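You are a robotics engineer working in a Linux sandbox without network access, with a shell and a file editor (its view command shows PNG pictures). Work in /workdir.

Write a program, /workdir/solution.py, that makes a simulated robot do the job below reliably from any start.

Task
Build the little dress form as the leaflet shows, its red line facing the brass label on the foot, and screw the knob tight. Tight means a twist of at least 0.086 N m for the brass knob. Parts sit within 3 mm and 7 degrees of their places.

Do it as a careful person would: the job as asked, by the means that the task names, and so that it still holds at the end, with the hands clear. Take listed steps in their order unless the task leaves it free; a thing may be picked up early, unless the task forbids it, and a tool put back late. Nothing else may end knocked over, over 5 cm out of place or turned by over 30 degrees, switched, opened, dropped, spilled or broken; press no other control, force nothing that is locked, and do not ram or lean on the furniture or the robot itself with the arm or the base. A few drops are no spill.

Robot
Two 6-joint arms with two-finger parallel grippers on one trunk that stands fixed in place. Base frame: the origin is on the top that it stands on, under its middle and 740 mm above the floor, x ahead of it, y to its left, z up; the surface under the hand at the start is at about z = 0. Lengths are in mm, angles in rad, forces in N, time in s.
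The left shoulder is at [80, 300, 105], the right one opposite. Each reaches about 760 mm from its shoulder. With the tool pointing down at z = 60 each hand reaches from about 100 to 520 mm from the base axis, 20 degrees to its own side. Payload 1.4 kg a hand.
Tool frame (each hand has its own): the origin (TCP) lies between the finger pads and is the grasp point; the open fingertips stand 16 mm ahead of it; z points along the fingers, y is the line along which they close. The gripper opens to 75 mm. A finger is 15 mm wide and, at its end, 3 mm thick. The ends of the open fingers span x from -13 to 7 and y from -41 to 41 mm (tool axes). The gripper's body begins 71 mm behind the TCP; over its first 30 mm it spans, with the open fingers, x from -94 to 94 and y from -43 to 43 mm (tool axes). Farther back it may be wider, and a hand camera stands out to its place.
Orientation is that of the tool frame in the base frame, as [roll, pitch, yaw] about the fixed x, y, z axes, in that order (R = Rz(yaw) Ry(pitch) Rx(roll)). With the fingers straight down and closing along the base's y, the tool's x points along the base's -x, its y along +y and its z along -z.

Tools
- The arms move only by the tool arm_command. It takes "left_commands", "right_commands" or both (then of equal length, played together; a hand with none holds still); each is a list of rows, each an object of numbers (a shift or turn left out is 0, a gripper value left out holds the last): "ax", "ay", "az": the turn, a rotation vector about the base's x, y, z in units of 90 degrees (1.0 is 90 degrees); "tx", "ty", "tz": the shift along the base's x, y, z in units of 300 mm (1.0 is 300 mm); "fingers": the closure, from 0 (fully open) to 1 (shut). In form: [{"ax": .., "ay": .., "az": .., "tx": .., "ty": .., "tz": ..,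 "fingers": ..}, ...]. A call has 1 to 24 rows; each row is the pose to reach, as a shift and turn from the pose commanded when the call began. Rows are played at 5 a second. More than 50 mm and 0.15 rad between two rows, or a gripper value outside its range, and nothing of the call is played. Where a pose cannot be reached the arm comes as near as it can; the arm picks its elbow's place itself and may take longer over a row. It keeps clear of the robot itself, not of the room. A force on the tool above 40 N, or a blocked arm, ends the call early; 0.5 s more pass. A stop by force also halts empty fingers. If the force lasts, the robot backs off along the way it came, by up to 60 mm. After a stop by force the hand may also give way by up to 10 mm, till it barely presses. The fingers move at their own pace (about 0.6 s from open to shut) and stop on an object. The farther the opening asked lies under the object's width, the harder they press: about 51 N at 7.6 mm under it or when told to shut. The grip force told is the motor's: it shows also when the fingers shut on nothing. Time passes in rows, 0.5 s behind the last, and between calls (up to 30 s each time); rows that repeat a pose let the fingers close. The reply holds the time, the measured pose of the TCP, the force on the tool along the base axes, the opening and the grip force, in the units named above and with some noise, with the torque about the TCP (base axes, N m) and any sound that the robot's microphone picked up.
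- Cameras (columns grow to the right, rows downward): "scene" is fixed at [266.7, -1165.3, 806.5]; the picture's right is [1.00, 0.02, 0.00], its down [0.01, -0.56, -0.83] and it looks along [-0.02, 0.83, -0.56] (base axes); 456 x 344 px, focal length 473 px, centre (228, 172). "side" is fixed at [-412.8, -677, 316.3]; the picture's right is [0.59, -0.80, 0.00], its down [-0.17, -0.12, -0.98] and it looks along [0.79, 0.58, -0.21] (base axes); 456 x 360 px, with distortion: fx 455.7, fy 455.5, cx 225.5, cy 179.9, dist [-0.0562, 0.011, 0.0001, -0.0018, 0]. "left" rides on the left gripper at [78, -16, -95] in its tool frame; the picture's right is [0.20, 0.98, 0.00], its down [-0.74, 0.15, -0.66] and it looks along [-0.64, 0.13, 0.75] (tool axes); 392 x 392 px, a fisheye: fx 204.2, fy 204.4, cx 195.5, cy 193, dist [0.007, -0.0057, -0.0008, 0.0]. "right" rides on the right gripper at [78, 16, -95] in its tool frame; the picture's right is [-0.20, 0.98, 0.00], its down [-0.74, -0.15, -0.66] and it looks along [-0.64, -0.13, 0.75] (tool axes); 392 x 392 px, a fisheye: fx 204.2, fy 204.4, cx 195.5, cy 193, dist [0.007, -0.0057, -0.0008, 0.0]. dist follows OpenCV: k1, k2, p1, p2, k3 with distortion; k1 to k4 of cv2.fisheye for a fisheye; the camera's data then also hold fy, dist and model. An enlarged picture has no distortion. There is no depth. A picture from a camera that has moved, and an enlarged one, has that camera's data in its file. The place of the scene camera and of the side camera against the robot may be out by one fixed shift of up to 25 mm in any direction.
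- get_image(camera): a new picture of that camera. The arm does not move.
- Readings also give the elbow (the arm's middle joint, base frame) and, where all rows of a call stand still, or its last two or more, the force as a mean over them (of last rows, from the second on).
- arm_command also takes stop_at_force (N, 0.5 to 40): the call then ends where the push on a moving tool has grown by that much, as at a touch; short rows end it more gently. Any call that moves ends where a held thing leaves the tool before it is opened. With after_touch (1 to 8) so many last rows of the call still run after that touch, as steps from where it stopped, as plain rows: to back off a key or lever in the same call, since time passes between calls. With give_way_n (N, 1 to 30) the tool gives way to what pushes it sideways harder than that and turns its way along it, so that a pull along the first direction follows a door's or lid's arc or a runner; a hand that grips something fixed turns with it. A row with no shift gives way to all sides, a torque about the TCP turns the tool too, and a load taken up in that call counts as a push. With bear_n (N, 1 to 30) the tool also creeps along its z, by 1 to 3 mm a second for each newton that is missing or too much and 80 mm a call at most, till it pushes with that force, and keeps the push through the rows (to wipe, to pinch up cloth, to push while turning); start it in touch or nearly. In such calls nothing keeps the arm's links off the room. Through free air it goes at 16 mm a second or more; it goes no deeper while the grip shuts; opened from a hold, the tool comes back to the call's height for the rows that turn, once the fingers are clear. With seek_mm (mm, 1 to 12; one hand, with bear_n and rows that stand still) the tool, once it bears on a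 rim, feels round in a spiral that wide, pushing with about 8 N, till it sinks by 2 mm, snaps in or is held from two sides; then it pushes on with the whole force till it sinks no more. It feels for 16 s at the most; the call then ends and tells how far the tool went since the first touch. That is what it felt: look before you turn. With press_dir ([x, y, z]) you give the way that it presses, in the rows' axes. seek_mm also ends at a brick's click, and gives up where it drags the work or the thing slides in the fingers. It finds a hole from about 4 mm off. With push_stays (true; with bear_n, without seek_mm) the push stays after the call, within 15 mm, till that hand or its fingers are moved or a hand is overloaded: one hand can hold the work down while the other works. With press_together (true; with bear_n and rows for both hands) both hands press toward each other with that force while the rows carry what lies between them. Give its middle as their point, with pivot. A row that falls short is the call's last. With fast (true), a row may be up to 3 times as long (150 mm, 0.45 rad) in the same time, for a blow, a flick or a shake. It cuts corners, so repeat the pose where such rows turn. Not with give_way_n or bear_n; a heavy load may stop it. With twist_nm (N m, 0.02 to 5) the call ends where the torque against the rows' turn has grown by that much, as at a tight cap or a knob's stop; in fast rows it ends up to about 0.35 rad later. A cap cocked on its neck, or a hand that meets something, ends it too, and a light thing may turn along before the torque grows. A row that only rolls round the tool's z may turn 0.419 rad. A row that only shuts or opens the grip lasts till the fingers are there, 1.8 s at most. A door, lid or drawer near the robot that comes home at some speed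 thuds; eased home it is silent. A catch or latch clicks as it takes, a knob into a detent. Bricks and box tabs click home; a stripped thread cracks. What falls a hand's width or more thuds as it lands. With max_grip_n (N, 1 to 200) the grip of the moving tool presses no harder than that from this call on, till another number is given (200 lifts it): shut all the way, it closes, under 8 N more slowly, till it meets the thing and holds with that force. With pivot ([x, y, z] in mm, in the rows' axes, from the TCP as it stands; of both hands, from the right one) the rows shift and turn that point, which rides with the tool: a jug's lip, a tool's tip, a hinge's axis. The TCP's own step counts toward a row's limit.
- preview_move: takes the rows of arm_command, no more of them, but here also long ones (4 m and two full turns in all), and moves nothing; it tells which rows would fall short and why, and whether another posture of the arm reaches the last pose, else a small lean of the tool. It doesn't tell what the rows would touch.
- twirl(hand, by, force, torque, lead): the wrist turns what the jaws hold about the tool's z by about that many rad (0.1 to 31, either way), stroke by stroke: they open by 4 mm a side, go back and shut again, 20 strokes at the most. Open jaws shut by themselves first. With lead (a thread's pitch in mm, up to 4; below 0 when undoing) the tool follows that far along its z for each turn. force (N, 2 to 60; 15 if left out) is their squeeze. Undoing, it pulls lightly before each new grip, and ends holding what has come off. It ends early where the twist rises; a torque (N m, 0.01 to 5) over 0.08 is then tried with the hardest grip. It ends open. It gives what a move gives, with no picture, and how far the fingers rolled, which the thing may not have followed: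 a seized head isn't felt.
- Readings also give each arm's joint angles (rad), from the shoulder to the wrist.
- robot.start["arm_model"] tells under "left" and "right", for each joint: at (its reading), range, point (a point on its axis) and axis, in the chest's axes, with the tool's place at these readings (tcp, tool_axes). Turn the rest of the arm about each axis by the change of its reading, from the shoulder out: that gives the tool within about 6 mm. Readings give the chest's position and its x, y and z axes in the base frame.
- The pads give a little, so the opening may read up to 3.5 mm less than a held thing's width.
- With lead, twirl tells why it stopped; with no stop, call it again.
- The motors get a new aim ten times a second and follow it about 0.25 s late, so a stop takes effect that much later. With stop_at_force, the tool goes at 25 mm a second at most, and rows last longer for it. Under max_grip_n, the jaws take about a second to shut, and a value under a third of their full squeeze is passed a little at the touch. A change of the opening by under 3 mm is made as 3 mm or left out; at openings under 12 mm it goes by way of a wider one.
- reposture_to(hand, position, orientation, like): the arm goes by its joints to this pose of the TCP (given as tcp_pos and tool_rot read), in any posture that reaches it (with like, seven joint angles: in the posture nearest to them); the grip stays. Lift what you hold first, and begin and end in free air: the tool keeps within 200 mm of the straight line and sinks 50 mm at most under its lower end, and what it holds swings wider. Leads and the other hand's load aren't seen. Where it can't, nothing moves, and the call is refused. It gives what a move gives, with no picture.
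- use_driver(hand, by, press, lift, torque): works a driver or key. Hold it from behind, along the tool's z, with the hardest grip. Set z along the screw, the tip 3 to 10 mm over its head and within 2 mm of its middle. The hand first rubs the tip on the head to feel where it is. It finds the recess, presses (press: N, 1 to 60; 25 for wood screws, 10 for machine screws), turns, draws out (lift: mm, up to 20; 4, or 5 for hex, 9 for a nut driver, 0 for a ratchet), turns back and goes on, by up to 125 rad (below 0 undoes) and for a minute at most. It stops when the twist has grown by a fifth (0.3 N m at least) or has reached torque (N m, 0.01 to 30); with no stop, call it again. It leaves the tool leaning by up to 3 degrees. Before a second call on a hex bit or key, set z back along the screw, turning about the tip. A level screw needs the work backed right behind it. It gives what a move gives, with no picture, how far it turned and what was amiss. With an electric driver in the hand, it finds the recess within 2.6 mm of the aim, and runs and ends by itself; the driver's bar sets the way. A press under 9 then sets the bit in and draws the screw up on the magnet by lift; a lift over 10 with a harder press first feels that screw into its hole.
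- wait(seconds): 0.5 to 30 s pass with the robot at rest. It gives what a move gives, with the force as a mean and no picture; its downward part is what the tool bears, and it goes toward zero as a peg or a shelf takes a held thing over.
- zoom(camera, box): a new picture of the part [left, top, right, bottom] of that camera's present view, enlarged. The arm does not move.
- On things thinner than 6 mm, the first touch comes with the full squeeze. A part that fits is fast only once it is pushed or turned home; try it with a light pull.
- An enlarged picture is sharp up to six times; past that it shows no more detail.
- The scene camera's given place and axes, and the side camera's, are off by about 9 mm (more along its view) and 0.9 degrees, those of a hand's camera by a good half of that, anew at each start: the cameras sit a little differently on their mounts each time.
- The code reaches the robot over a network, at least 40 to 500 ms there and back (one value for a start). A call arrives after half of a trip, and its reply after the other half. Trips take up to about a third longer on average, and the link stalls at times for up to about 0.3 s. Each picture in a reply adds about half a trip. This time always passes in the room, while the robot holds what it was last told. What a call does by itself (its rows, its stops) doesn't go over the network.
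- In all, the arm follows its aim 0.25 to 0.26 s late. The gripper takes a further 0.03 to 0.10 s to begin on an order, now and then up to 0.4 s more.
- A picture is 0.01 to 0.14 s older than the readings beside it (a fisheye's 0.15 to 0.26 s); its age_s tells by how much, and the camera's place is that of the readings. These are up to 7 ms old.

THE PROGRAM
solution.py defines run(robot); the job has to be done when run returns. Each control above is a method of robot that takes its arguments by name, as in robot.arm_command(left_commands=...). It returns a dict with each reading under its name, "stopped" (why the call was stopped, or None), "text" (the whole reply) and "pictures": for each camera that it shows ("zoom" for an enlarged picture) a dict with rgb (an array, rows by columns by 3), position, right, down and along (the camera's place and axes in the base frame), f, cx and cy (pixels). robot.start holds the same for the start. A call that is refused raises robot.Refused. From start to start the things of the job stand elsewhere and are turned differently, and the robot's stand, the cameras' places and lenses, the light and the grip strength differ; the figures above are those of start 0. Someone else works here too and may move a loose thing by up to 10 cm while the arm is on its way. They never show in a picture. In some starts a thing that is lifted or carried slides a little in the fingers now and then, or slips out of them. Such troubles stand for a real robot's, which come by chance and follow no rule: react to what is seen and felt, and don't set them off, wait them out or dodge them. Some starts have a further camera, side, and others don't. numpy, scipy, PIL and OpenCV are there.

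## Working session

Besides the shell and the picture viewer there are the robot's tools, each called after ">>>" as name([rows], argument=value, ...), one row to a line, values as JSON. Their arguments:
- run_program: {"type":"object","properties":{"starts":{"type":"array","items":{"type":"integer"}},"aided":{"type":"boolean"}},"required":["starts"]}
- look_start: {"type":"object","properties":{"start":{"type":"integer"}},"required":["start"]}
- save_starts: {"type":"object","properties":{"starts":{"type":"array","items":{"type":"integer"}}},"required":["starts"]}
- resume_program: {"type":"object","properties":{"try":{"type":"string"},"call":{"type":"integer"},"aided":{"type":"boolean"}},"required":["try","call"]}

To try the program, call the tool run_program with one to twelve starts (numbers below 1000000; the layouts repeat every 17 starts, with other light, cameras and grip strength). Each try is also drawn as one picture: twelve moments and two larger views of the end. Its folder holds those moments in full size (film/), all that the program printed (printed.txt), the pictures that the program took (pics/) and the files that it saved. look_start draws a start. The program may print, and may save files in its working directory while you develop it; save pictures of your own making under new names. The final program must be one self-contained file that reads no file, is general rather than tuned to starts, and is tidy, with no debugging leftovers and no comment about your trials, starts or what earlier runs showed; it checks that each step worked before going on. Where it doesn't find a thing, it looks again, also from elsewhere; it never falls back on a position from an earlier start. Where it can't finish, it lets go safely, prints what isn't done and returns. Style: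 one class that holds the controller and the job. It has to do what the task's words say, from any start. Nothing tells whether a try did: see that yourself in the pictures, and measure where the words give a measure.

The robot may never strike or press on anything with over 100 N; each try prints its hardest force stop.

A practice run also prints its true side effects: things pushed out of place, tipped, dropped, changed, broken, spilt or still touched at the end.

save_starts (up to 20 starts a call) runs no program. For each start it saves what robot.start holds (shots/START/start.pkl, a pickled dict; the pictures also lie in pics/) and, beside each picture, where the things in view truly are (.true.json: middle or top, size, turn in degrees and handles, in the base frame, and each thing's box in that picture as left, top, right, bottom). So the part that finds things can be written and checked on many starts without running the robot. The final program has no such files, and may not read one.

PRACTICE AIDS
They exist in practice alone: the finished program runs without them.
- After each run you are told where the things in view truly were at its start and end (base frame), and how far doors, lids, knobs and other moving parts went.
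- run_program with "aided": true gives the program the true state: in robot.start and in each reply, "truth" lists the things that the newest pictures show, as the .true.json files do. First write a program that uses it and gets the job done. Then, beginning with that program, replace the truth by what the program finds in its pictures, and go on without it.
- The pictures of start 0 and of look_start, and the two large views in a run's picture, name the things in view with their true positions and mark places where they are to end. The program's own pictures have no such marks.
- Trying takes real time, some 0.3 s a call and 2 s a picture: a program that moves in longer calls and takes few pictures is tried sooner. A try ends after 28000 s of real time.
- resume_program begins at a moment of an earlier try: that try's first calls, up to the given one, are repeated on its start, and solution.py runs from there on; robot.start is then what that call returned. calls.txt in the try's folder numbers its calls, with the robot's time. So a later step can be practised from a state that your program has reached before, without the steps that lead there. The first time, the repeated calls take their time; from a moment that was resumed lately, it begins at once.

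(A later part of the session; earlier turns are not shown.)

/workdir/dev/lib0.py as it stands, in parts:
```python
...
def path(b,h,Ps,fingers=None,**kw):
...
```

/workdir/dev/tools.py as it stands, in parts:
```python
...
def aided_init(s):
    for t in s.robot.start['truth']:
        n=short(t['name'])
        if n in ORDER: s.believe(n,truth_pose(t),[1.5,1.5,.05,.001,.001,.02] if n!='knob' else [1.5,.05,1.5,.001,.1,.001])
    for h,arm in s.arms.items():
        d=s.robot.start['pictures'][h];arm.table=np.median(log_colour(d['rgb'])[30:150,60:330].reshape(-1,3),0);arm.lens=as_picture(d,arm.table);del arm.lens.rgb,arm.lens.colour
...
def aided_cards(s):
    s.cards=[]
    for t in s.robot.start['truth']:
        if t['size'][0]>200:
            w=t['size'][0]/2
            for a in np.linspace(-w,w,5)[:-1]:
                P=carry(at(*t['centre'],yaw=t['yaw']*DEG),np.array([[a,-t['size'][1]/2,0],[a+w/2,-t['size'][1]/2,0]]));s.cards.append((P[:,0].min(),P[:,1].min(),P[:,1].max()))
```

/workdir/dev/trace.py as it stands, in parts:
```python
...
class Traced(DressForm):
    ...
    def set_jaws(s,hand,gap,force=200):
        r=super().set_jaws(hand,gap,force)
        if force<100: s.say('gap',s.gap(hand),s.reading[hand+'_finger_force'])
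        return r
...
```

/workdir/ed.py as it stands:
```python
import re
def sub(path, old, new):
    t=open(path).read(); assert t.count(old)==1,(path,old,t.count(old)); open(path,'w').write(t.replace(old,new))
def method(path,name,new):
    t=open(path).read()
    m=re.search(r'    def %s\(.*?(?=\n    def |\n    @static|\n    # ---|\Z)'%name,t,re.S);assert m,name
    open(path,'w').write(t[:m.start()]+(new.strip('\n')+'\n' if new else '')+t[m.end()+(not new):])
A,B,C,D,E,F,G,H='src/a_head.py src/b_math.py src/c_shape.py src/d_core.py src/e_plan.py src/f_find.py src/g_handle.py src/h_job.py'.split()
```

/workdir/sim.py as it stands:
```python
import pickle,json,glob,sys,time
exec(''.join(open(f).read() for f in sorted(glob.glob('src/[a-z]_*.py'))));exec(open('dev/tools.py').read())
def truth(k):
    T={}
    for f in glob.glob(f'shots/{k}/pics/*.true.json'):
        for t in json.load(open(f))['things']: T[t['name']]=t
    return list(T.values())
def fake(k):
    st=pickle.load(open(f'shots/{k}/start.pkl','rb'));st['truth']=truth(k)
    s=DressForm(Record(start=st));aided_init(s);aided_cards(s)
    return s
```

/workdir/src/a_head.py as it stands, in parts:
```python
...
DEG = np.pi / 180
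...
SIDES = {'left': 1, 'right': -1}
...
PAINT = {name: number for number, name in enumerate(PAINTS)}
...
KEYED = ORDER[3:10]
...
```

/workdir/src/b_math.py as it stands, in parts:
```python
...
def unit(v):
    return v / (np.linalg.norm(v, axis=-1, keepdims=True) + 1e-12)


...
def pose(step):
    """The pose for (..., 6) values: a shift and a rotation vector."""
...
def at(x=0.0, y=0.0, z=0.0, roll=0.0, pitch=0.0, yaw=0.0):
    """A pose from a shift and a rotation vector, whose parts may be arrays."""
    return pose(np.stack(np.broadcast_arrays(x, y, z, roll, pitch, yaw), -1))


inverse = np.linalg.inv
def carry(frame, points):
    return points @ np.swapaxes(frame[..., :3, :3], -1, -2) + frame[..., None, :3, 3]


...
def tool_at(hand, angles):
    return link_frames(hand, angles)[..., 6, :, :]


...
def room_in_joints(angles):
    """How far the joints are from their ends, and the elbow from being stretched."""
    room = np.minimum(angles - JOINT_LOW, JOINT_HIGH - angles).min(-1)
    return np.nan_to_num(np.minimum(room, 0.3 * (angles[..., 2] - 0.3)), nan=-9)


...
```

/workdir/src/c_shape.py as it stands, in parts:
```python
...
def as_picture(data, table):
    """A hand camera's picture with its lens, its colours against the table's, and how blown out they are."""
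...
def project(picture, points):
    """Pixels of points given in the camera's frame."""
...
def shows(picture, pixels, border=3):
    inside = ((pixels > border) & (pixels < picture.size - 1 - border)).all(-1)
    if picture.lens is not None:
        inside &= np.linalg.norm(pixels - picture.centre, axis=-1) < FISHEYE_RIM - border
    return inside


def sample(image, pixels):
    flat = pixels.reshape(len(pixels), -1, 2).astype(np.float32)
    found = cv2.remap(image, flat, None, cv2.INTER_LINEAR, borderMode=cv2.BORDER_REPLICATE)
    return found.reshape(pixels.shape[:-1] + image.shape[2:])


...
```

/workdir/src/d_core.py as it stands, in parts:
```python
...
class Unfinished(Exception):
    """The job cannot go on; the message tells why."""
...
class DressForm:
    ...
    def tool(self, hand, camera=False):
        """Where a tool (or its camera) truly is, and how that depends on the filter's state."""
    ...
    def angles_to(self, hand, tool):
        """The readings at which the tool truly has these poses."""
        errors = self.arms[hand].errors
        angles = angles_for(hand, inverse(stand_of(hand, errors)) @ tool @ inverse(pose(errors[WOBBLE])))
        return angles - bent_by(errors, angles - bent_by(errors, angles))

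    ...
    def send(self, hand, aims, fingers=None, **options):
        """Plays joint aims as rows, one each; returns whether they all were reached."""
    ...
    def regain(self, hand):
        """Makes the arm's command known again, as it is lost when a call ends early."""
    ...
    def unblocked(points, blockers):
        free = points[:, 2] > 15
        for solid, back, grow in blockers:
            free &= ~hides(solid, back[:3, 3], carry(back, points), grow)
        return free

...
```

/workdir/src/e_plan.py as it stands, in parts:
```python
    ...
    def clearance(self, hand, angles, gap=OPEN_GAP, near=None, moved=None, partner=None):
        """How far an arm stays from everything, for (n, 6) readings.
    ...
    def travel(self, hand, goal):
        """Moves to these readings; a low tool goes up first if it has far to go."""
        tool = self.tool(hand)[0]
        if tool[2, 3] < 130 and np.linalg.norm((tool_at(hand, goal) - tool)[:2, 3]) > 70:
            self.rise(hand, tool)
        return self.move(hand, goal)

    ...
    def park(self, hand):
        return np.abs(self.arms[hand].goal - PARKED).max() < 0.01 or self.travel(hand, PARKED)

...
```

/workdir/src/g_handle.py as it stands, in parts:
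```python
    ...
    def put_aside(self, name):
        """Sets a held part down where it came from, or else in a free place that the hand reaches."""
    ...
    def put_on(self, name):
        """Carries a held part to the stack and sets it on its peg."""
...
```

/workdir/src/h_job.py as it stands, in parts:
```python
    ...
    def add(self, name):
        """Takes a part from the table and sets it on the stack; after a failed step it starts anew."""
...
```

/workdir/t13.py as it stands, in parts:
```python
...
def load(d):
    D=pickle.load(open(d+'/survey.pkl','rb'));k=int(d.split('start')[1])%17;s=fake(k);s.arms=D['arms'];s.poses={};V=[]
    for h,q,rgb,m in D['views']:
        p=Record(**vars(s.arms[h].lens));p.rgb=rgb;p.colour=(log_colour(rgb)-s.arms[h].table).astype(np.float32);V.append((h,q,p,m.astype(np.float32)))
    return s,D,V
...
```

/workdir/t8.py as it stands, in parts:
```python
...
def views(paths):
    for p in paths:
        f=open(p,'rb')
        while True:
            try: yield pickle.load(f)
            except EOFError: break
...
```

```bash
cd /workdir && cat > t17.py <<'E'
exec(open('sim.py').read())
s=fake(0)
def recs(d):
    f=open(d+'/views.pkl','rb')
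    while True:
        try: yield pickle.load(f)
        except EOFError: return
def pic_of(d,r,cache={}):
    key=(d,r[0])
    if key not in cache:
        cache.clear();j=json.load(open('%s/pics/%03d_zoom.json'%key));j['rgb']=cv2.imread('%s/pics/%03d_zoom.png'%key)[...,::-1];cache[key]=as_picture(j,r[8])
    return cache[key]
def blockers(r):
    return [(s.finger if i=='finger' else s.palm if i=='palm' else s.shapes[i[0]][i[1]],b.astype(float),g) for i,b,g in r[7]]
if __name__=='__main__':
  REV={'32':('bust','waist'),'40':('waist','shoulder','midriff')}
  out=[]
  for d in sorted(glob.glob('runs/03[68]_start*')):
    k=d.split('start')[1];seen=set()
    for r in recs(d):
        n=r[1]
        if n not in KEYED[1:] or r[2] or r[10]<.75 or (r[0],n) in seen or r[0]>900: continue
        seen.add((r[0],n))
        try: pic=pic_of(d,r)
        except FileNotFoundError: continue
        frame=r[5]@pose(r[11]);B=blockers(r);solid=s.shapes[n][0]
        line=np.flatnonzero((solid.paints==PAINT['red'])&(np.roll(solid.paints,1)==PAINT['cream']))
        for back,faces in enumerate((line,line-20)):
            pts=carry(frame,solid.centres[faces,None]+np.outer(np.arange(-9,10),[1,0,0]));mid=pts[:,9]
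            facing=-(solid.normals[faces]@frame[:3,:3].T*unit(mid)).sum(1);px=project(pic,pts)
            ok=(facing>.1)&shows(pic,px).all(1)&s.unblocked(pts[:,4],B)&s.unblocked(pts[:,14],B)&s.unblocked(mid,B)
            c=sample(pic.colour,px)
            for i in np.flatnonzero(ok):
                out.append((int(k),n,r[0],bool(back)==(n in REV.get(k,())),facing[i],np.linalg.norm(px[i,11]-px[i,7]),np.linalg.norm(mid[i]),pic.focal[0],c[i]))
  pickle.dump(out,open('lines.pkl','wb'));print(len(out))
E
time python t17.py; cat > t18.py <<'E'
import pickle,numpy as np
o=pickle.load(open('lines.pkl','rb'))
k=np.array([x[0] for x in o]);true=np.array([x[3] for x in o]);fac=np.array([x[4] for x in o]);w=np.array([x[5] for x in o]);C=np.array([x[8] for x in o])
g=C[:,2:17,2];con=np.median(g,1)-g[:,4:11].min(1);b=C[:,2:17,0];dark=np.median(b,1)-b[:,4:11].min(1)
np.set_printoptions(precision=2,suppress=True)
for f0,f1 in((.1,.3),(.3,.5),(.5,1)):
  for w0,w1 in((0,3),(3,5),(5,8),(8,99)):
    m=(fac>=f0)&(fac<f1)&(w>=w0)&(w<w1)
    if (m&true).sum()>3 and (m&~true).sum()>3: print(f0,w0,'line',(m&true).sum(),np.percentile(con[m&true],[1,5,50]),np.percentile(dark[m&true],[1,5,50]),'none',(m&~true).sum(),np.percentile(con[m&~true],[50,95,99]),np.percentile(dark[m&~true],[50,95,99]))
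for kk in np.unique(k):
    m=(k==kk)&true&(fac>.3)&(w>4);print(kk,m.sum(),np.percentile(con[m],[1,5,50]),end=' | ')
E
python t18.py
```

```text
242
0.1 0 line 11 [0. 0. 0.] [0.   0.   0.01] none 4 [0.   0.01 0.01] [0.01 0.11 0.12]
0.3 8 line 4 [0. 0. 0.] [0.01 0.01 0.01] none 6 [0.   0.01 0.01] [0.02 0.04 0.04]
0.5 5 line 33 [0. 0. 0.] [0.   0.   0.02] none 4 [0.   0.01 0.01] [0.   0.01 0.01]
0.5 8 line 78 [0.   0.   0.01] [0.   0.01 0.05] none 62 [0.01 0.1  0.14] [0.02 0.66 0.73]
1 1 [0.08 0.08 0.08] | 3 24 [0. 0. 0.] | 4 4 [0.   0.   0.27] | 
real	0m6.659s
user	0m6.276s
sys	0m0.156s
Traceback (most recent call last):
  File "/workdir/t18.py", line 11, in <module>
    m=(k==kk)&true&(fac>.3)&(w>4);print(kk,m.sum(),np.percentile(con[m],[1,5,50]),end=' | ')
                                                   ~~~~~~~~~~~~~^^^^^^^^^^^^^^^^^
IndexError: index -1 is out of bounds for axis 0 with size 0
```

```bash
cd /workdir && head -14 runs/038_start32/calls.txt | cut -c1-100; ls runs/038_start32/pics/*.png | sed -n '5,14p' | xargs -n1 basename | tr '\n' ' '; python - <<'E'
import pickle
f=open('runs/038_start32/views.pkl','rb')
print([pickle.load(f)[:2] for i in range(8)])
E
ls runs/038_start32/pics/*zoom.png | sed -n '14,24p' | xargs -n1 basename | tr '\n' ' '; grep -n zoom runs/038_start32/calls.txt | sed -n '14,24p' | cut -c1-30 | tr '\n' ' '
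```

```text
1 0.9 s reposture_to
2 1.1 s get_image
3 3.1 s arm_command
4 4.0 s reposture_to
5 4.2 s get_image
6 6.3 s arm_command
7 8.2 s arm_command
8 8.4 s get_image
9 9.4 s zoom
10 9.9 s zoom
11 10.4 s zoom
12 10.8 s zoom
13 13.2 s arm_command
14 13.4 s get_image
002_left.png 005_right.png 009_left.png 010_zoom.png 011_zoom.png 012_zoom.png 013_zoom.png 016_left.png 017_zoom.png 018_zoom.png [(65, 'ring'), (68, 'ring'), (74, 'ring'), (79, 'ring'), (81, 'ring'), (81, 'foot'), (82, 'ring'), (82, 'foot')]
037_zoom.png 038_zoom.png 039_zoom.png 043_zoom.png 050_zoom.png 054_zoom.png 078_zoom.png 082_zoom.png 090_zoom.png 096_zoom.png 098_zoom.png 32:32 33.5 s zoom 33:33 33.8 s zoom 34:34 34.5 s zoom 37:37 38.6 s zoom 43:43 50.4 s zoom 46:46 53.7 s zoom 65:65 91.0 s zoom 68:68 94.0 s zoom 74:74 104.2 s zoom 79:79 111.0 s zoom 81:81 115.4 s zoom 
```

```bash
cd /workdir && python - <<'E'
from ed import *
sub('t17.py',"""        cache.clear();j=json.load(open('%s/pics/%03d_zoom.json'%key));j['rgb']=cv2.imread('%s/pics/%03d_zoom.png'%key)[...,::-1]""","""        cache.clear();f=files(d)[r[0]];j=json.load(open(f[:-3]+'json'));j['rgb']=cv2.imread(f)[...,::-1]""")
sub('t17.py',"def pic_of(","""import functools,os
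@functools.cache
def files(d):
    calls=[int(l.split()[0]) for l in open(d+'/calls.txt') if 'zoom' in l]
    return dict(zip(calls,sorted(glob.glob(d+'/pics/*_zoom.png'),key=lambda f:int(os.path.basename(f).split('_')[0]))))
def pic_of(""")
sub('t17.py',"except FileNotFoundError","except KeyError")
E
time python t17.py; python t18.py
```

```text
1993
0.1 0 line 47 [0.   0.01 0.02] [0.01 0.05 0.19] none 37 [0.01 0.01 0.01] [0.01 0.04 0.06]
0.1 3 line 36 [0.01 0.02 0.04] [0.17 0.19 0.32] none 59 [0.   0.02 0.04] [0.01 0.11 0.17]
0.1 5 line 30 [0.02 0.03 0.13] [0.16 0.18 0.6 ] none 54 [0.   0.01 0.01] [0.01 0.13 0.28]
0.1 8 line 15 [0.03 0.09 0.32] [0.21 0.26 0.63] none 20 [0.   0.01 0.01] [0.01 0.04 0.06]
0.3 3 line 10 [0.   0.   0.08] [0.   0.   0.27] none 26 [0.   0.01 0.01] [0.01 0.03 0.04]
0.3 5 line 53 [0.   0.   0.01] [0.   0.   0.01] none 53 [0.01 0.01 0.01] [0.02 0.18 0.27]
0.3 8 line 32 [0.45 0.46 0.51] [0.66 0.75 0.78] none 48 [0.01 0.01 0.01] [0.02 0.04 0.05]
0.5 3 line 26 [0.23 0.23 0.31] [0.7  0.74 0.77] none 14 [0. 0. 0.] [0.01 0.01 0.01]
0.5 5 line 188 [0.39 0.46 0.5 ] [0.68 0.75 0.79] none 70 [0.   0.08 0.15] [0.01 0.41 1.06]
0.5 8 line 726 [0.48 0.51 0.54] [0.68 0.72 0.79] none 445 [0.   0.01 0.04] [0.01 0.11 0.84]
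1 55 [0.29 0.44 0.54] | 3 79 [0.48 0.5  0.53] | 4 42 [0.3  0.43 0.52] | 12 16 [0.3  0.31 0.51] | 
real	0m26.958s
user	0m25.383s
sys	0m0.413s
Traceback (most recent call last):
  File "/workdir/t18.py", line 11, in <module>
    m=(k==kk)&true&(fac>.3)&(w>4);print(kk,m.sum(),np.percentile(con[m],[1,5,50]),end=' | ')
                                                   ~~~~~~~~~~~~~^^^^^^^^^^^^^^^^^
IndexError: index -1 is out of bounds for axis 0 with size 0
```

```bash
cd /workdir && sed -n '/put_on sleeve/,/  360 /p' runs/038_start31/log.txt | grep -v -E 'press \(2, 2\)' | cut -c1-120 | head -42
```

```text
   204 put_on sleeve #132
        p058 r foot 0.86 bust 0.86 seat 0.83 neck 0.97 disc 0.95
        p059 r slee 1.00
   217  arrive left [ -2.59   2.47 -12.75]
        p060 r slee 0.99 foot 0.90 slee 0.99 foot 0.89
        p061 l slee 1.00 foot 0.86 slee 1.00 foot 0.87
   217  watch True [-4.58 -6.02 69.22  0.37  0.93 -0.63] F [3.4, 3.7, 0.9]
        p062 r slee 1.00 foot 0.86 slee 1.00 foot 0.85
        p063 l slee 1.00 foot 0.86 slee 0.98 foot 0.87
   239  watch True [ 1.21 -1.2  48.77  0.18  0.39 -0.08] F [2.3, 2.5, 1.5]
        p064 r slee 0.99 foot 0.83 slee 0.99 foot 0.84
        p065 l slee 0.98 foot 0.88 slee 0.99 foot 0.88
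   253  watch True [ 1.7  -0.1  49.77  0.1  -0.07 -0.12] F [1.8, 2.2, 0.0]
        p066 r slee 0.98 foot 0.85 slee 0.98 foot 0.87
        p067 l slee 0.99 foot 0.89 slee 0.99 foot 0.88
   262  watch True [-0.51 -0.38 52.28 -0.01 -0.04 -0.23] F [2.7, 2.8, 1.2]
        p068 r slee 0.99 foot 0.84 slee 0.99 foot 0.84
        p069 l slee 0.99 foot 0.89 slee 0.99 foot 0.88
   274  watch True [ 0.64 -0.48 45.79 -0.11  0.16  0.18] F [2.4, 3.0, 0.7]
   277  press (3, 2)  1.8 [ 0.39 -1.1  44.09 -0.41 -0.33  0.1 ] F [1.5, 2.4, 2.0]
   279  glide True [ 4.45 -2.22 40.77 -0.68 -1.3  -0.19] F [0.5, 0.8, 7.6]
   279  lower FAILED sleeve
        p070 r ~slee 0.98 foot 0.85 slee 0.97 foot 0.85
        p071 l slee 0.98 foot 0.89 slee 0.98 foot 0.89
   282  watch True [ 0.33 -1.02 46.96  3.81  6.94 -0.71] F [0.1, 0.0, -0.7]
        p072 r slee 0.96 foot 0.88 slee 0.96 foot 0.86
        p073 l slee 1.00 foot 0.89 slee 0.99 foot 0.89
   301  watch True [ 1.3  -0.89 52.83  0.02 -0.   -0.09] F [-0.3, -0.5, 0.1]
        p074 r slee 0.97 foot 0.83 slee 0.97 foot 0.83
        p075 l slee 0.98 foot 0.91 slee 0.99 foot 0.91
   306  watch True [ 0.64 -0.79 48.77 -0.2  -0.28  0.35] F [0.1, 0.7, 0.5]
        p076 r slee 0.99 foot 0.86 slee 0.99 foot 0.84
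        p077 l slee 0.99 foot 0.91 slee 0.99 foot 0.91
   324  watch True [ 0.37 -1.24 47.83 -0.15  0.05 -0.01] F [-0.2, -0.2, 1.2]
        p078 r slee 0.97 foot 0.84 slee 0.97 foot 0.84
        p079 l slee 1.00 foot 0.90 slee 0.99 foot 0.90
   346  watch True [-1.27  2.03 52.09 -0.05 -0.13  0.21] F [-0.6, -0.3, 0.7]
        p080 r slee 0.98 foot 0.85 slee 0.95 foot 0.82
        p081 l slee 0.99 foot 0.89 slee 0.99 foot 0.89
   354  watch True [ 0.79  0.21 45.05  0.43  0.14 -0.28] F [-0.9, -0.6, 0.3]
   357  press (3, 2)  1.9 [ 2.22 -0.69 43.19  0.19 -0.34 -0.41] F [-1.3, -0.7, 6.5]
   358  glide True [ 2.34 -1.24 44.01 -0.29 -1.12 -0.42] F [1.1, 1.5, 2.1]
```

```bash
cd /workdir && sed -n '/put_on neck/,/  1130 /p' runs/038_start22/log.txt | cut -c1-120 | awk 'NR<14 || /watch|FAIL/' | head -40;  W=150 ./lg 38 32 | awk '$1>1590 && $1<1760' | head -20
```

```text
  1010 put_on neck #582
        p186 r
        p187 r neck 1.00
        p188 r neck 0.99 shou 0.99 neck 1.00 stud 0.99
        p189 l neck 1.00 shou 0.99 neck 0.99 stud 0.97
  1026  watch True [-1.21  0.03 55.42 -0.22  0.16  1.16] F [0.1, -0.2, 0.0]
  1044  press (2, 2)  6.8 [ 0.53 -0.26 41.64 -0.43 -0.08 -0.08] F [2.5, 1.4, 2.2]
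  1047  press (2, 2)  5.9 [ 0.24  0.04 43.39 -0.29  0.24  0.01] F [1.9, 2.3, 2.7]
        p190 r neck 1.00 shou 0.98 neck 1.00 stud 1.00
        p191 l neck 1.00 shou 0.97 neck 0.98 stud 0.94
  1047  watch True [-0.29  2.45 44.31 -0.12  0.27  1.05] F [1.9, 2.3, 2.7]
        p192 r neck 0.99 shou 0.99 neck 0.99 stud 0.99
        p193 l neck 1.00 shou 0.98 neck 0.99 stud 0.97
  1066  watch True [-1.51 -0.3  54.51  0.82 -0.04  0.42] F [2.0, 2.1, 1.6]
  1084  watch True [-0.9   1.25 48.86  0.16 -0.42  0.87] F [1.5, 2.6, 2.5]
  1106  watch True [-1.28 -0.93 55.04  0.95 -0.28 -0.44] F [0.8, 1.7, 2.0]
  1125  align FAILED neck
  1187  watch True [-0.58 -2.95 60.91  0.9  -0.2   0.11] F [0.5, 0.4, 3.1]
  1206  watch True [-0.61 -0.35 49.61  0.55  0.2  -0.12] F [2.0, 0.4, 2.5]
  1220  watch True [-0.23  1.27 43.27 -0.22  0.04 -0.12] F [2.7, 0.6, 2.1]
  1230  watch True [-1.41 -1.35 55.82  0.84 -0.31  0.28] F [2.5, 1.0, 1.7]
  1249  watch True [-0.72 -1.75 58.62  1.6  -0.29 -0.01] F [0.8, 0.7, 1.3]
  1266  watch True [-0.59 -1.66 54.57  0.73 -0.11 -0.04] F [2.3, 1.0, 1.8]
  1284  align FAILED neck
  1345  watch True [ 0.89 -0.19 59.32 -0.27 -0.41  0.35] F [1.2, 0.4, 1.4]
  1354  watch True [ 0.36  0.63 43.05 -0.1   0.05  0.34] F [1.8, 1.6, 2.2]
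  1366  watch True [ 0.42 -0.07 43.6  -0.22  0.11  0.1 ] F [2.5, 1.1, 3.1]
  1426  watch True [-0.99 -9.79 47.27  0.2  -0.23 -2.75] F [0.6, 0.5, 1.0]
  1439  watch True [ 0.19  0.89 26.51 -0.21 -0.18 -1.8 ] F [2.1, 0.8, 1.9]
  1449  watch True [-1.14 -0.97 31.59  0.06 -0.24 -1.19] F [1.7, 2.3, 2.8]
  1469  watch True [-0.85 -0.96 34.62  0.44 -0.15  0.83] F [1.8, 1.3, 1.6]
  1487  watch True [-0.28  1.63 33.8   0.61 -0.24 -0.1 ] F [1.5, 1.5, 3.1]
  1508  watch True [ 0.43 -0.64 26.49 -0.04 -0.1   0.19] F [1.6, 1.1, 3.1]
  1512  lower FAILED disc
  1516  watch True [-0.57  1.49 36.46  1.54 -0.27 -0.55] F [0.4, -0.8, 1.2]
  1525  watch True [ 1.08  0.78 23.3  -0.67  0.23 -0.38] F [1.6, 0.7, 2.7]
  1529  watch True [ 0.6  -0.71 25.83 -0.28  0.12  0.63] F [3.0, 1.4, 1.4]
  1538  watch True [-0.08  0.54 21.44 -0.21 -0.17  0.47] F [2.7, 1.4, 2.6]
  1557  move FAILED right
  1557  move FAILED right
  1591  press (3, 2)  3.1 [ 1.25 -0.67  9.04 -0.93 -0.98  0.51] F [-0.2, -0.7, 2.5]
  1593  glide True [ 5.25 -6.48  9.36 -1.79 -2.06  0.42] F [-0.1, -0.2, 5.4]
  1593  lower FAILED shoulder
  1598 set_down shoulder #1135
  1598  move FAILED left
  1598  route FAILED left
  1598  move FAILED left
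  1603  OUT OF REACH
  1603  move FAILED left
  1603  move FAILED left
  1605  OUT OF REACH
  1605  move FAILED left
  1606  OUT OF REACH
  1606  move FAILED left
  1606  move FAILED left
  1608  OUT OF REACH
  1608  move FAILED left
  1609  OUT OF REACH
  1609  move FAILED left
  1609 set_down FAILED shoulder
```

```bash
cd /workdir && cat > dev/y1.py <<'E'
def run(robot):
    s=Traced(robot);send=s.send
    def mysend(hand,aims,fingers=None,**o):
        a0=s.arms[hand].aim;r=send(hand,aims,fingers,**o)
        if not r: print('from',a0,'to',aims[-1],len(aims),'now',s.arms[hand].angles,s.tool(hand)[0][:3,3])
        return r
    s.send=mysend;tr=s.take_reading
    def mytr(reply):
        if 'out of reach' in reply['text']: print([l[:330] for l in reply['text'].split('\n') if 'out of reach' in l],reply['left_joint angles'])
        tr(reply)
    s.take_reading=mytr
    print(s.arms['left'].angles,s.tool('left')[0])
    s.put_aside('shoulder');s.put_aside('shoulder')
E
./mkr 38 32 1135 dev/tools.py dev/trace.py dev/y1.py
```

```text
(no output)
```

>>> resume_program(try="038_start32", call=1135)

```text
start 32: the program crashed; ended at 1598 s after 0 calls; force stops 0; side effects: form shoulder is still touched; picture: runs/039_start32/film.png
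truly, at the start (base frame, mm): iron foot middle [274.0, 119.0, 42.0], turned -2.0 degrees; felt ring middle [117.0, 68.0, 9.0], turned 39.0 degrees; turned sleeve middle [452.0, 278.0, 18.0], turned 31.0 degrees; oval plate middle [446.0, -287.0, 11.0], turned -118.0 degrees; seat section middle [336.0, 309.0, 18.0], turned -57.0 degrees; hip section middle [301.0, -14.0, 19.0], turned -163.0 degrees; waist section middle [424.0, -26.0, 18.0], turned -179.0 degrees; midriff section middle [229.0, -156.0, 18.0], turned 15.0 degrees; bust section middle [408.0, 437.0, 20.0], turned -94.0 degrees; shoulder section middle [217.0, -359.0, 36.0], turned 6.0 degrees; neck section middle [205.0, 13.0, 9.0], turned 135.0 degrees; neck disc middle [439.0, 129.0, 5.0], turned -165.0 degrees; brass knob middle [329.0, -89.0, 11.0], turned -165.0 degrees; leaflet middle [605.0, 363.0, 133.0], turned -90.0 degrees; figure card middle [611.0, -60.0, 120.0], turned -86.0 degrees
truly, at the end (base frame, mm): iron foot middle [274.0, 118.0, 42.0], turned -2.0 degrees; felt ring middle [274.0, 119.0, 29.0], turned 25.0 degrees; turned sleeve middle [275.0, 119.0, 56.0], turned -2.0 degrees; oval plate middle [274.0, 119.0, 85.0], turned -180.0 degrees; seat section middle [275.0, 120.0, 104.0], turned 1.0 degrees; hip section middle [275.0, 120.0, 131.0], turned 1.0 degrees; waist section middle [275.0, 117.0, 158.0], turned -179.0 degrees; midriff section middle [276.0, 116.0, 184.0], turned 1.0 degrees; bust section middle [276.0, 120.0, 212.0], turned -179.0 degrees; shoulder section middle [285.0, 113.0, 293.0], turned 3.0 degrees; neck section middle [205.0, 13.0, 9.0], turned 135.0 degrees; neck disc middle [439.0, 129.0, 5.0], turned -165.0 degrees; brass knob middle [329.0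, -89.0, 11.0], turned -165.0 degrees; figure card middle [611.0, -60.0, 120.0], turned -86.0 degrees; leaflet middle [605.0, 363.0, 133.0], turned -90.0 degrees
[ 0.87 -0.18  1.5   1.33  2.12  0.8 ] [[ -0.69  -0.06   0.72 281.87]
 [ -0.08   1.     0.01 120.17]
 [ -0.72  -0.05  -0.69 276.77]
 [  0.     0.     0.     1.  ]]
Traceback (most recent call last):
  File "solution.py", line 1923, in run
    s.put_aside('shoulder');s.put_aside('shoulder')
    ~~~~~~~~~~~^^^^^^^^^^^^
  File "solution.py", line 1462, in put_aside
    return self.set_down(name, places[np.argmax(np.minimum(scores, 0.4))])
           ~~~~~~~~~~~~~^^^^^^^^^^^^^^^^^^^^^^^^^^^^^^^^^^^^^^^^^^^^^^^^^^
  File "solution.py", line 1876, in g
    if always: s.say(name,*[x for x in a if isinstance(x,str)],s.mark());s.depth+=1
                                                               ~~~~~~^^
  File "solution.py", line 1813, in mark
    open('state%d.pkl'%s.robot.calls,'wb').write(zlib.compress(pickle.dumps((s.robot.calls,{k:v for k,v in s.__dict__.items() if k not in SKIP}))));return '#%d'%s.robot.calls
                                                               ~~~~~~~~~~~~^^^^^^^^^^^^^^^^^^^^^^^^^^^^^^^^^^^^^^^^^^^^^^^^^^^^^^^^^^^^^^^^^^^^^^
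AttributeError: Can't get local object 'run.<locals>.mysend'
```

```bash
cd /workdir && sed -i "s/^SKIP=(/SKIP=('send','take_reading','settle',/" dev/trace.py && ./mkr 38 32 1135 dev/tools.py dev/trace.py dev/y1.py
```

```text
(no output)
```

>>> resume_program(try="038_start32", call=1135)

```text
start 32: the program ran to its end; ended at 1619 s after 28 calls; force stops 0; side effects: form shoulder is still touched; picture: runs/040_start32/film.png
truly, at the start (base frame, mm): iron foot middle [274.0, 119.0, 42.0], turned -2.0 degrees; felt ring middle [117.0, 68.0, 9.0], turned 39.0 degrees; turned sleeve middle [452.0, 278.0, 18.0], turned 31.0 degrees; oval plate middle [446.0, -287.0, 11.0], turned -118.0 degrees; seat section middle [336.0, 309.0, 18.0], turned -57.0 degrees; hip section middle [301.0, -14.0, 19.0], turned -163.0 degrees; waist section middle [424.0, -26.0, 18.0], turned -179.0 degrees; midriff section middle [229.0, -156.0, 18.0], turned 15.0 degrees; bust section middle [408.0, 437.0, 20.0], turned -94.0 degrees; shoulder section middle [217.0, -359.0, 36.0], turned 6.0 degrees; neck section middle [205.0, 13.0, 9.0], turned 135.0 degrees; neck disc middle [439.0, 129.0, 5.0], turned -165.0 degrees; brass knob middle [329.0, -89.0, 11.0], turned -165.0 degrees; leaflet middle [605.0, 363.0, 133.0], turned -90.0 degrees; figure card middle [611.0, -60.0, 120.0], turned -86.0 degrees
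truly, at the end (base frame, mm): iron foot middle [274.0, 118.0, 42.0], turned -2.0 degrees; felt ring middle [274.0, 119.0, 29.0], turned 25.0 degrees; turned sleeve middle [275.0, 119.0, 56.0], turned -2.0 degrees; oval plate middle [274.0, 119.0, 85.0], turned -180.0 degrees; seat section middle [275.0, 120.0, 104.0], turned 1.0 degrees; hip section middle [275.0, 120.0, 131.0], turned 1.0 degrees; waist section middle [275.0, 117.0, 158.0], turned -179.0 degrees; midriff section middle [276.0, 116.0, 184.0], turned 1.0 degrees; bust section middle [276.0, 120.0, 212.0], turned -179.0 degrees; shoulder section middle [209.0, -117.0, 240.0], turned -16.0 degrees; neck section middle [205.0, 13.0, 9.0], turned 135.0 degrees; neck disc middle [439.0, 129.0, 5.0], turned -165.0 degrees; brass knob middle [329.0, -89.0, 11.0], turned -165.0 degrees; figure card middle [611.0, -60.0, 120.0], turned -86.0 degrees; leaflet middle [605.0, 363.0, 133.0], turned -90.0 degrees
 short by 38.0 mm and 0.14 rad)'] [1.19, 0.321, 0.0, 1.107, 1.271, 1.709, 1.108]
from [1.19 0.32 1.11 1.27 1.71 1.11] to [0.96 0.91 0.71 0.82 1.81 0.35] 14 now [1.19 0.32 1.11 1.27 1.71 1.11] [ 193.58 -111.62  227.15]
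['left hand out of reach, approached as far as the arm can: row 1 (row 1: the arm would meet the other arm; short by 46.0 mm and 0.087 rad)'] [1.19, 0.321, 0.0, 1.107, 1.269, 1.709, 1.108]
from [1.19 0.32 1.11 1.27 1.71 1.11] to [0.96 0.89 0.98 0.58 1.84 0.35] 10 now [1.19 0.32 1.11 1.27 1.71 1.11] [ 193.33 -112.03  227.22]
['left hand out of reach, approached as far as the arm can: row 1 (row 1: the arm would meet the other arm; short by 45.0 mm and 0.105 rad)'] [1.19, 0.321, 0.0, 1.107, 1.269, 1.709, 1.108]
from [1.19 0.32 1.11 1.27 1.71 1.11] to [0.96 0.91 0.71 0.82 1.81 0.34] 15 now [1.19 0.32 1.11 1.27 1.71 1.11] [ 193.6  -111.97  227.16]
['left hand out of reach, approached as far as the arm can: row 1 (row 1: the arm would meet the other arm; short by 46.0 mm and 0.087 rad)'] [1.19, 0.321, 0.0, 1.107, 1.267, 1.709, 1.108]
from [1.19 0.32 1.11 1.27 1.71 1.11] to [0.96 0.89 0.98 0.58 1.84 0.35] 10 now [1.19 0.32 1.11 1.27 1.71 1.11] [ 193.35 -112.34  227.27]
['left hand out of reach, approached as far as the arm can: row 1 (row 1: the arm would meet the other arm; short by 38.0 mm and 0.087 rad)'] [1.19, 0.321, 0.0, 1.107, 1.267, 1.709, 1.108]
from [1.19 0.32 1.11 1.27 1.71 1.11] to [0.96 0.91 0.71 0.83 1.84 0.35] 12 now [1.19 0.32 1.11 1.27 1.71 1.11] [ 193.39 -112.39  227.29]
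['left hand out of reach, approached as far as the arm can: row 1 (row 1: the arm would meet the other arm; short by 45.0 mm and 0.087 rad)'] [1.19, 0.321, 0.0, 1.107, 1.267, 1.707, 1.108]
from [1.19 0.32 1.11 1.27 1.71 1.11] to [0.96 0.89 0.98 0.58 1.84 0.35] 10 now [1.19 0.32 1.11 1.27 1.71 1.11] [ 193.23 -112.49  227.3 ]
['left hand out of reach, approached as far as the arm can: row 1 (row 1: the arm would meet the other arm; short by 44.0 mm and 0.122 rad)'] [1.19, 0.321, 0.0, 1.107, 1.265, 1.707, 1.108]
from [1.19 0.32 1.11 1.27 1.71 1.11] to [0.96 0.87 0.71 0.86 1.84 0.35] 16 now [1.19 0.32 1.11 1.26 1.71 1.11] [ 193.42 -112.78  226.94]
['left hand out of reach, approached as far as the arm can: row 1 (row 1: the arm would meet the other arm; short by 44.0 mm and 0.087 rad)'] [1.19, 0.321, 0.0, 1.108, 1.265, 1.707, 1.108]
from [1.19 0.32 1.11 1.26 1.71 1.11] to [0.96 0.89 0.98 0.58 1.84 0.35] 10 now [1.19 0.32 1.11 1.26 1.71 1.11] [ 193.33 -112.74  227.23]
```

```bash
cd /workdir && W=150 ./lg 38 32 | awk '$1>1690 && $1<1760' | grep -v -E 'OUT OF|move FAILED' | head -20; cat > dev/y2.py <<'E'
def run(robot):
    s=Traced(robot);f=s.settle;n=[0]
    def settle(hand,tool,learn):
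        g=s.angles_to(hand,tool);a=s.arms[hand];r=f(hand,tool,learn);n[0]+=1
        if n[0]<14: print((1000*(a.angles-g)).round(),a.heading,(1000*a.lag.mean(0)).round(),(1000*np.ptp(a.lag,axis=0)).round(),(s.tool(hand)[0]-tool)[:3,3].round(1),g if n[0]==1 else '')
        else: raise Unfinished('x')
        return r
    s.settle=settle
    try: s.put_on('neck')
    except Unfinished: pass
E
./mkr 38 22 582 dev/tools.py dev/trace.py dev/y2.py
```

```text
  1698 set_down FAILED shoulder
  1698 set_down shoulder #1264
  1710 set_down FAILED shoulder
  1710 set_down shoulder #1276
  1725  STOPPED stopped in row 16 (left hand): the arm was blocked; the commanded pose is now the measured one
  1741 set_down FAILED shoulder
  1741 set_down shoulder #1298
  1746  arrive left [-21.82 -93.14   3.22]
  1746  TRUE knob  [318.6  -86.72  10.77] ([329.0, -89.0, 11.0], -165.0, 'tilt', 90)
  1746  lose knob #1302
  1746 set_down FAILED shoulder
  1753 arrive left [-43.48 -90.04  14.21]
  1758 arrive right [12.24 -7.08 -2.47]
  1758 set_down shoulder #1310
```

>>> resume_program(try="038_start22", call=582)

```text
start 22: the program ran to its end; ended at 1065 s after 29 calls; force stops 0; side effects: form neck is still touched; picture: runs/041_start22/film.png
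truly, at the start (base frame, mm): iron foot middle [440.0, -38.0, 42.0], turned -46.0 degrees; felt ring middle [194.0, -282.0, 9.0], turned -102.0 degrees; turned sleeve middle [135.0, 182.0, 18.0], turned -23.0 degrees; oval plate middle [159.0, -116.0, 11.0], turned -134.0 degrees; seat section middle [299.0, 393.0, 18.0], turned 83.0 degrees; hip section middle [601.0, -390.0, 19.0], turned -168.0 degrees; waist section middle [445.0, 163.0, 18.0], turned -65.0 degrees; midriff section middle [429.0, -223.0, 18.0], turned 180.0 degrees; bust section middle [330.0, 254.0, 20.0], turned -43.0 degrees; shoulder section middle [244.0, 116.0, 36.0], turned -145.0 degrees; neck section middle [279.0, -73.0, 9.0], turned -85.0 degrees; neck disc middle [332.0, 134.0, 5.0], turned 148.0 degrees; brass knob middle [481.0, -310.0, 11.0], turned 143.0 degrees; leaflet middle [649.0, 311.0, 133.0], turned -91.0 degrees; figure card middle [654.0, -206.0, 120.0], turned -91.0 degrees
truly, at the end (base frame, mm): iron foot middle [440.0, -38.0, 42.0], turned -46.0 degrees; felt ring middle [440.0, -38.0, 29.0], turned -30.0 degrees; turned sleeve middle [441.0, -38.0, 56.0], turned -45.0 degrees; oval plate middle [441.0, -37.0, 85.0], turned -46.0 degrees; seat section middle [442.0, -36.0, 104.0], turned -46.0 degrees; hip section middle [442.0, -37.0, 131.0], turned -46.0 degrees; waist section middle [442.0, -37.0, 158.0], turned -44.0 degrees; midriff section middle [441.0, -39.0, 184.0], turned -44.0 degrees; bust section middle [439.0, -41.0, 212.0], turned -44.0 degrees; shoulder section middle [440.0, -40.0, 258.0], turned -44.0 degrees; neck section middle [439.0, -40.0, 316.0], turned -97.0 degrees; neck disc middle [332.0, 134.0, 5.0], turned 148.0 degrees;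 brass knob middle [481.0, -310.0, 11.0], turned 143.0 degrees; figure card middle [654.0, -206.0, 120.0], turned -91.0 degrees; leaflet middle [649.0, 311.0, 133.0], turned -91.0 degrees
[-2. 17. -6.  4. -5.  1.] [-1. -1.  1. -1. -1. -1.] [ -2. -11.   7.  -7.  -0.  -1.] [14. 30. 31. 38. 22. 21.] [ 2.6  1.6 -5.4] [0.64 0.37 0.68 1.22 1.65 0.14]
[-2.  8. -1. -2. -3. -2.] [-1. -1.  1. -1. -1. -1.] [ -1. -13.   7.  -7.   1.  -0.] [13. 34. 32. 37. 20. 20.] [ 2.   0.7 -2.6] 
[-1.  1. -3.  0.  0. -3.] [-1. -1.  1. -1. -1. -1.] [ -1. -13.   8.  -7.   1.   0.] [12. 34. 33. 37. 20. 19.] [ 0.5 -0.3  0.6] 
[  1.   7. -11.   9.   1.   1.] [-1. -1.  1. -1. -1. -1.] [ -1. -14.   9.  -8.   1.  -0.] [13. 36. 36. 39. 20. 19.] [-0.2  0.4 -0.6] 
[-2.  1. -7.  0. -4.  1.] [-1. -1.  1. -1. -1. -1.] [ -1. -14.  11.  -8.   1.  -0.] [12. 36. 37. 39. 19. 20.] [ 0.4 -0.   1.6] 
[  2.   8. -26.  15.   3.  -1.] [-1. -1.  1. -1. -1. -1.] [ -1. -16.  13. -10.   1.  -0.] [13. 38. 40. 40. 20. 19.] [-0.8 -0.   2.8] 
[ -1.  19. -61.  37.   2.  -1.] [-1. -1.  1. -1. -1. -1.] [ -1. -18.  14. -12.   1.   0.] [12. 41. 44. 40. 20. 19.] [-1.1 -1.6  6.7] 
[  0.   8. -45.  27.  -1.   3.] [-1. -1.  1. -1. -1. -1.] [ -1. -19.  16. -14.   1.  -0.] [13. 44. 44. 40. 20. 20.] [-2.5 -1.   7.5] 
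[ -4.  14. -52.  33.  -5.  -1.] [-1. -1.  1. -1. -1. -1.] [ -1. -21.  18. -16.   1.  -0.] [11. 47. 44. 40. 19. 20.] [-1.4 -2.3  6.2] 
[  2.   3. -32.  24.   2.  -0.] [-1. -1.  1. -1. -1. -1.] [ -1. -21.  20. -18.   1.  -0.] [12. 48. 44. 40. 19. 19.] [-3.2 -1.4  5.8] 
[  2.   3. -32.  17.   1.  -2.] [-1. -1.  1. -1. -1. -1.] [ -1. -22.  22. -20.   1.   0.] [13. 49. 44. 40. 19. 19.] [-2.  -0.8  6.7] 
[ -0.  -2. -27.  15.   2.   1.] [-1. -1.  1. -1. -1. -1.] [ -1. -21.  24. -22.   1.  -0.] [13. 48. 44. 40. 20. 19.] [-2.2 -2.   7.4] 
[  2.   3. -40.  20.   3.   1.] [-1. -1.  1. -1. -1. -1.] [ -2. -22.  26. -23.   0.  -0.] [13. 49. 44. 40. 21. 20.] [-2.3 -1.   8.5]
```

```bash
cd /workdir && cat > dev/y3.py <<'E'
def run(robot):
    s=Traced(robot);aided_init(s);aided_cards(s)
    for h in SIDES: s.regain(h)
    rng=np.random.default_rng(1)
    for roll,bend,gapA,gapB in ((90,0,50,34),(90,50,50,34),(0,0,50,34),(90,-50,30,53),(90,80,30,53)):
        # tool B in tool A: facing it
        def rel(d): return at(z=9)@at(pitch=(180+bend)*DEG)@at(yaw=roll*DEG)@at(z=-9-d)
        A=pose(np.c_[rng.uniform([280,-60,230],[380,60,330],(20000,3)),Rotation.random(20000,random_state=1).as_rotvec()])
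        qa=s.angles_to('left',A);qb=s.angles_to('right',A[:,None]@np.array([rel(d) for d in(100,50,0)]))
        room=np.minimum(room_in_joints(qa),room_in_joints(qb).min(1));print(roll,bend,'feasible',(room>.1).sum())
        for i in np.argsort(-room)[:40]:
            if s.clearance('left',qa[i][None],partner=qb[i,0])[0]>20 and s.clearance('right',qb[i,0][None],partner=qa[i])[0]>20: break
        else: print('none');continue
        s.park('right');s.set_jaws('left',gapA);s.set_jaws('right',gapB)
        print(s.travel('left',qa[i]),s.travel('right',qb[i,0]))
        T=tool_at('right',s.arms['right'].aim);rows=[]
        for d in range(10,130,10):
            v=(T@at(z=d))[:3,3]-T[:3,3];rows.append(dict(tx=v[0]/300,ty=v[1]/300,tz=v[2]/300))
        print(robot.preview_move(right_commands=rows)['text'][:700])
        print('read rel',(inverse(tool_at('left',s.arms['left'].aim))@T@at(z=100))[:3,3])
        s.park('right')
E
./mk dev/tools.py dev/trace.py dev/y3.py
```

```text
(no output)
```

>>> run_program(starts=[0], aided=true)

```text
start 0: the program ran to its end; ended at 108 s after 45 calls; force stops 0; side effects: none; picture: runs/042_start0/film.png
truly, at the start (base frame, mm): iron foot middle [349.0, -125.0, 42.0], turned 43.0 degrees; felt ring middle [518.0, -171.0, 9.0], turned -58.0 degrees; turned sleeve middle [225.0, -64.0, 18.0], turned 122.0 degrees; oval plate middle [243.0, 67.0, 11.0], turned -122.0 degrees; seat section middle [385.0, 365.0, 18.0], turned 20.0 degrees; hip section middle [407.0, -287.0, 19.0], turned 139.0 degrees; waist section middle [551.0, -76.0, 18.0], turned 98.0 degrees; midriff section middle [185.0, -246.0, 18.0], turned 168.0 degrees; bust section middle [465.0, 114.0, 20.0], turned -89.0 degrees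; shoulder section middle [197.0, -402.0, 36.0], turned -118.0 degrees; neck section middle [334.0, 228.0, 9.0], turned 90.0 degrees; neck disc middle [510.0, 232.0, 5.0], turned 18.0 degrees; brass knob middle [377.0, -394.0, 11.0], turned -67.0 degrees; leaflet middle [655.0, 259.0, 133.0], turned -91.0 degrees; figure card middle [667.0, -283.0, 120.0], turned -93.0 degrees
truly, at the end (base frame, mm): iron foot middle [349.0, -125.0, 42.0], turned 43.0 degrees; felt ring middle [518.0, -171.0, 9.0], turned -58.0 degrees; turned sleeve middle [225.0, -64.0, 18.0], turned 122.0 degrees; oval plate middle [243.0, 67.0, 11.0], turned -122.0 degrees; seat section middle [385.0, 365.0, 18.0], turned 20.0 degrees; hip section middle [407.0, -287.0, 19.0], turned 139.0 degrees; waist section middle [551.0, -76.0, 18.0], turned 98.0 degrees; midriff section middle [185.0, -246.0, 18.0], turned 168.0 degrees; bust section middle [465.0, 114.0, 20.0], turned -89.0 degrees; shoulder section middle [197.0, -402.0, 36.0], turned -118.0 degrees; neck section middle [334.0, 228.0, 9.0], turned 90.0 degrees; neck disc middle [510.0, 232.0, 5.0], turned 18.0 degrees; brass knob middle [377.0, -394.0, 11.0], turned -67.0 degrees; leaflet middle [655.0, 259.0, 133.0], turned -91.0 degrees
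90 0 feasible 61
True True
every row is in reach
read rel [-1.22 -4.34 16.74]
90 50 feasible 260
True True
every row is in reach
read rel [18.07  1.44  5.96]
0 0 feasible 33
True True
every row is in reach
read rel [ 6.98  4.15 15.23]
90 -50 feasible 16
True True
every row is in reach
read rel [-13.6    0.68   8.78]
90 80 feasible 335
True True
every row is in reach
read rel [ 8.55  0.1  16.84]
```

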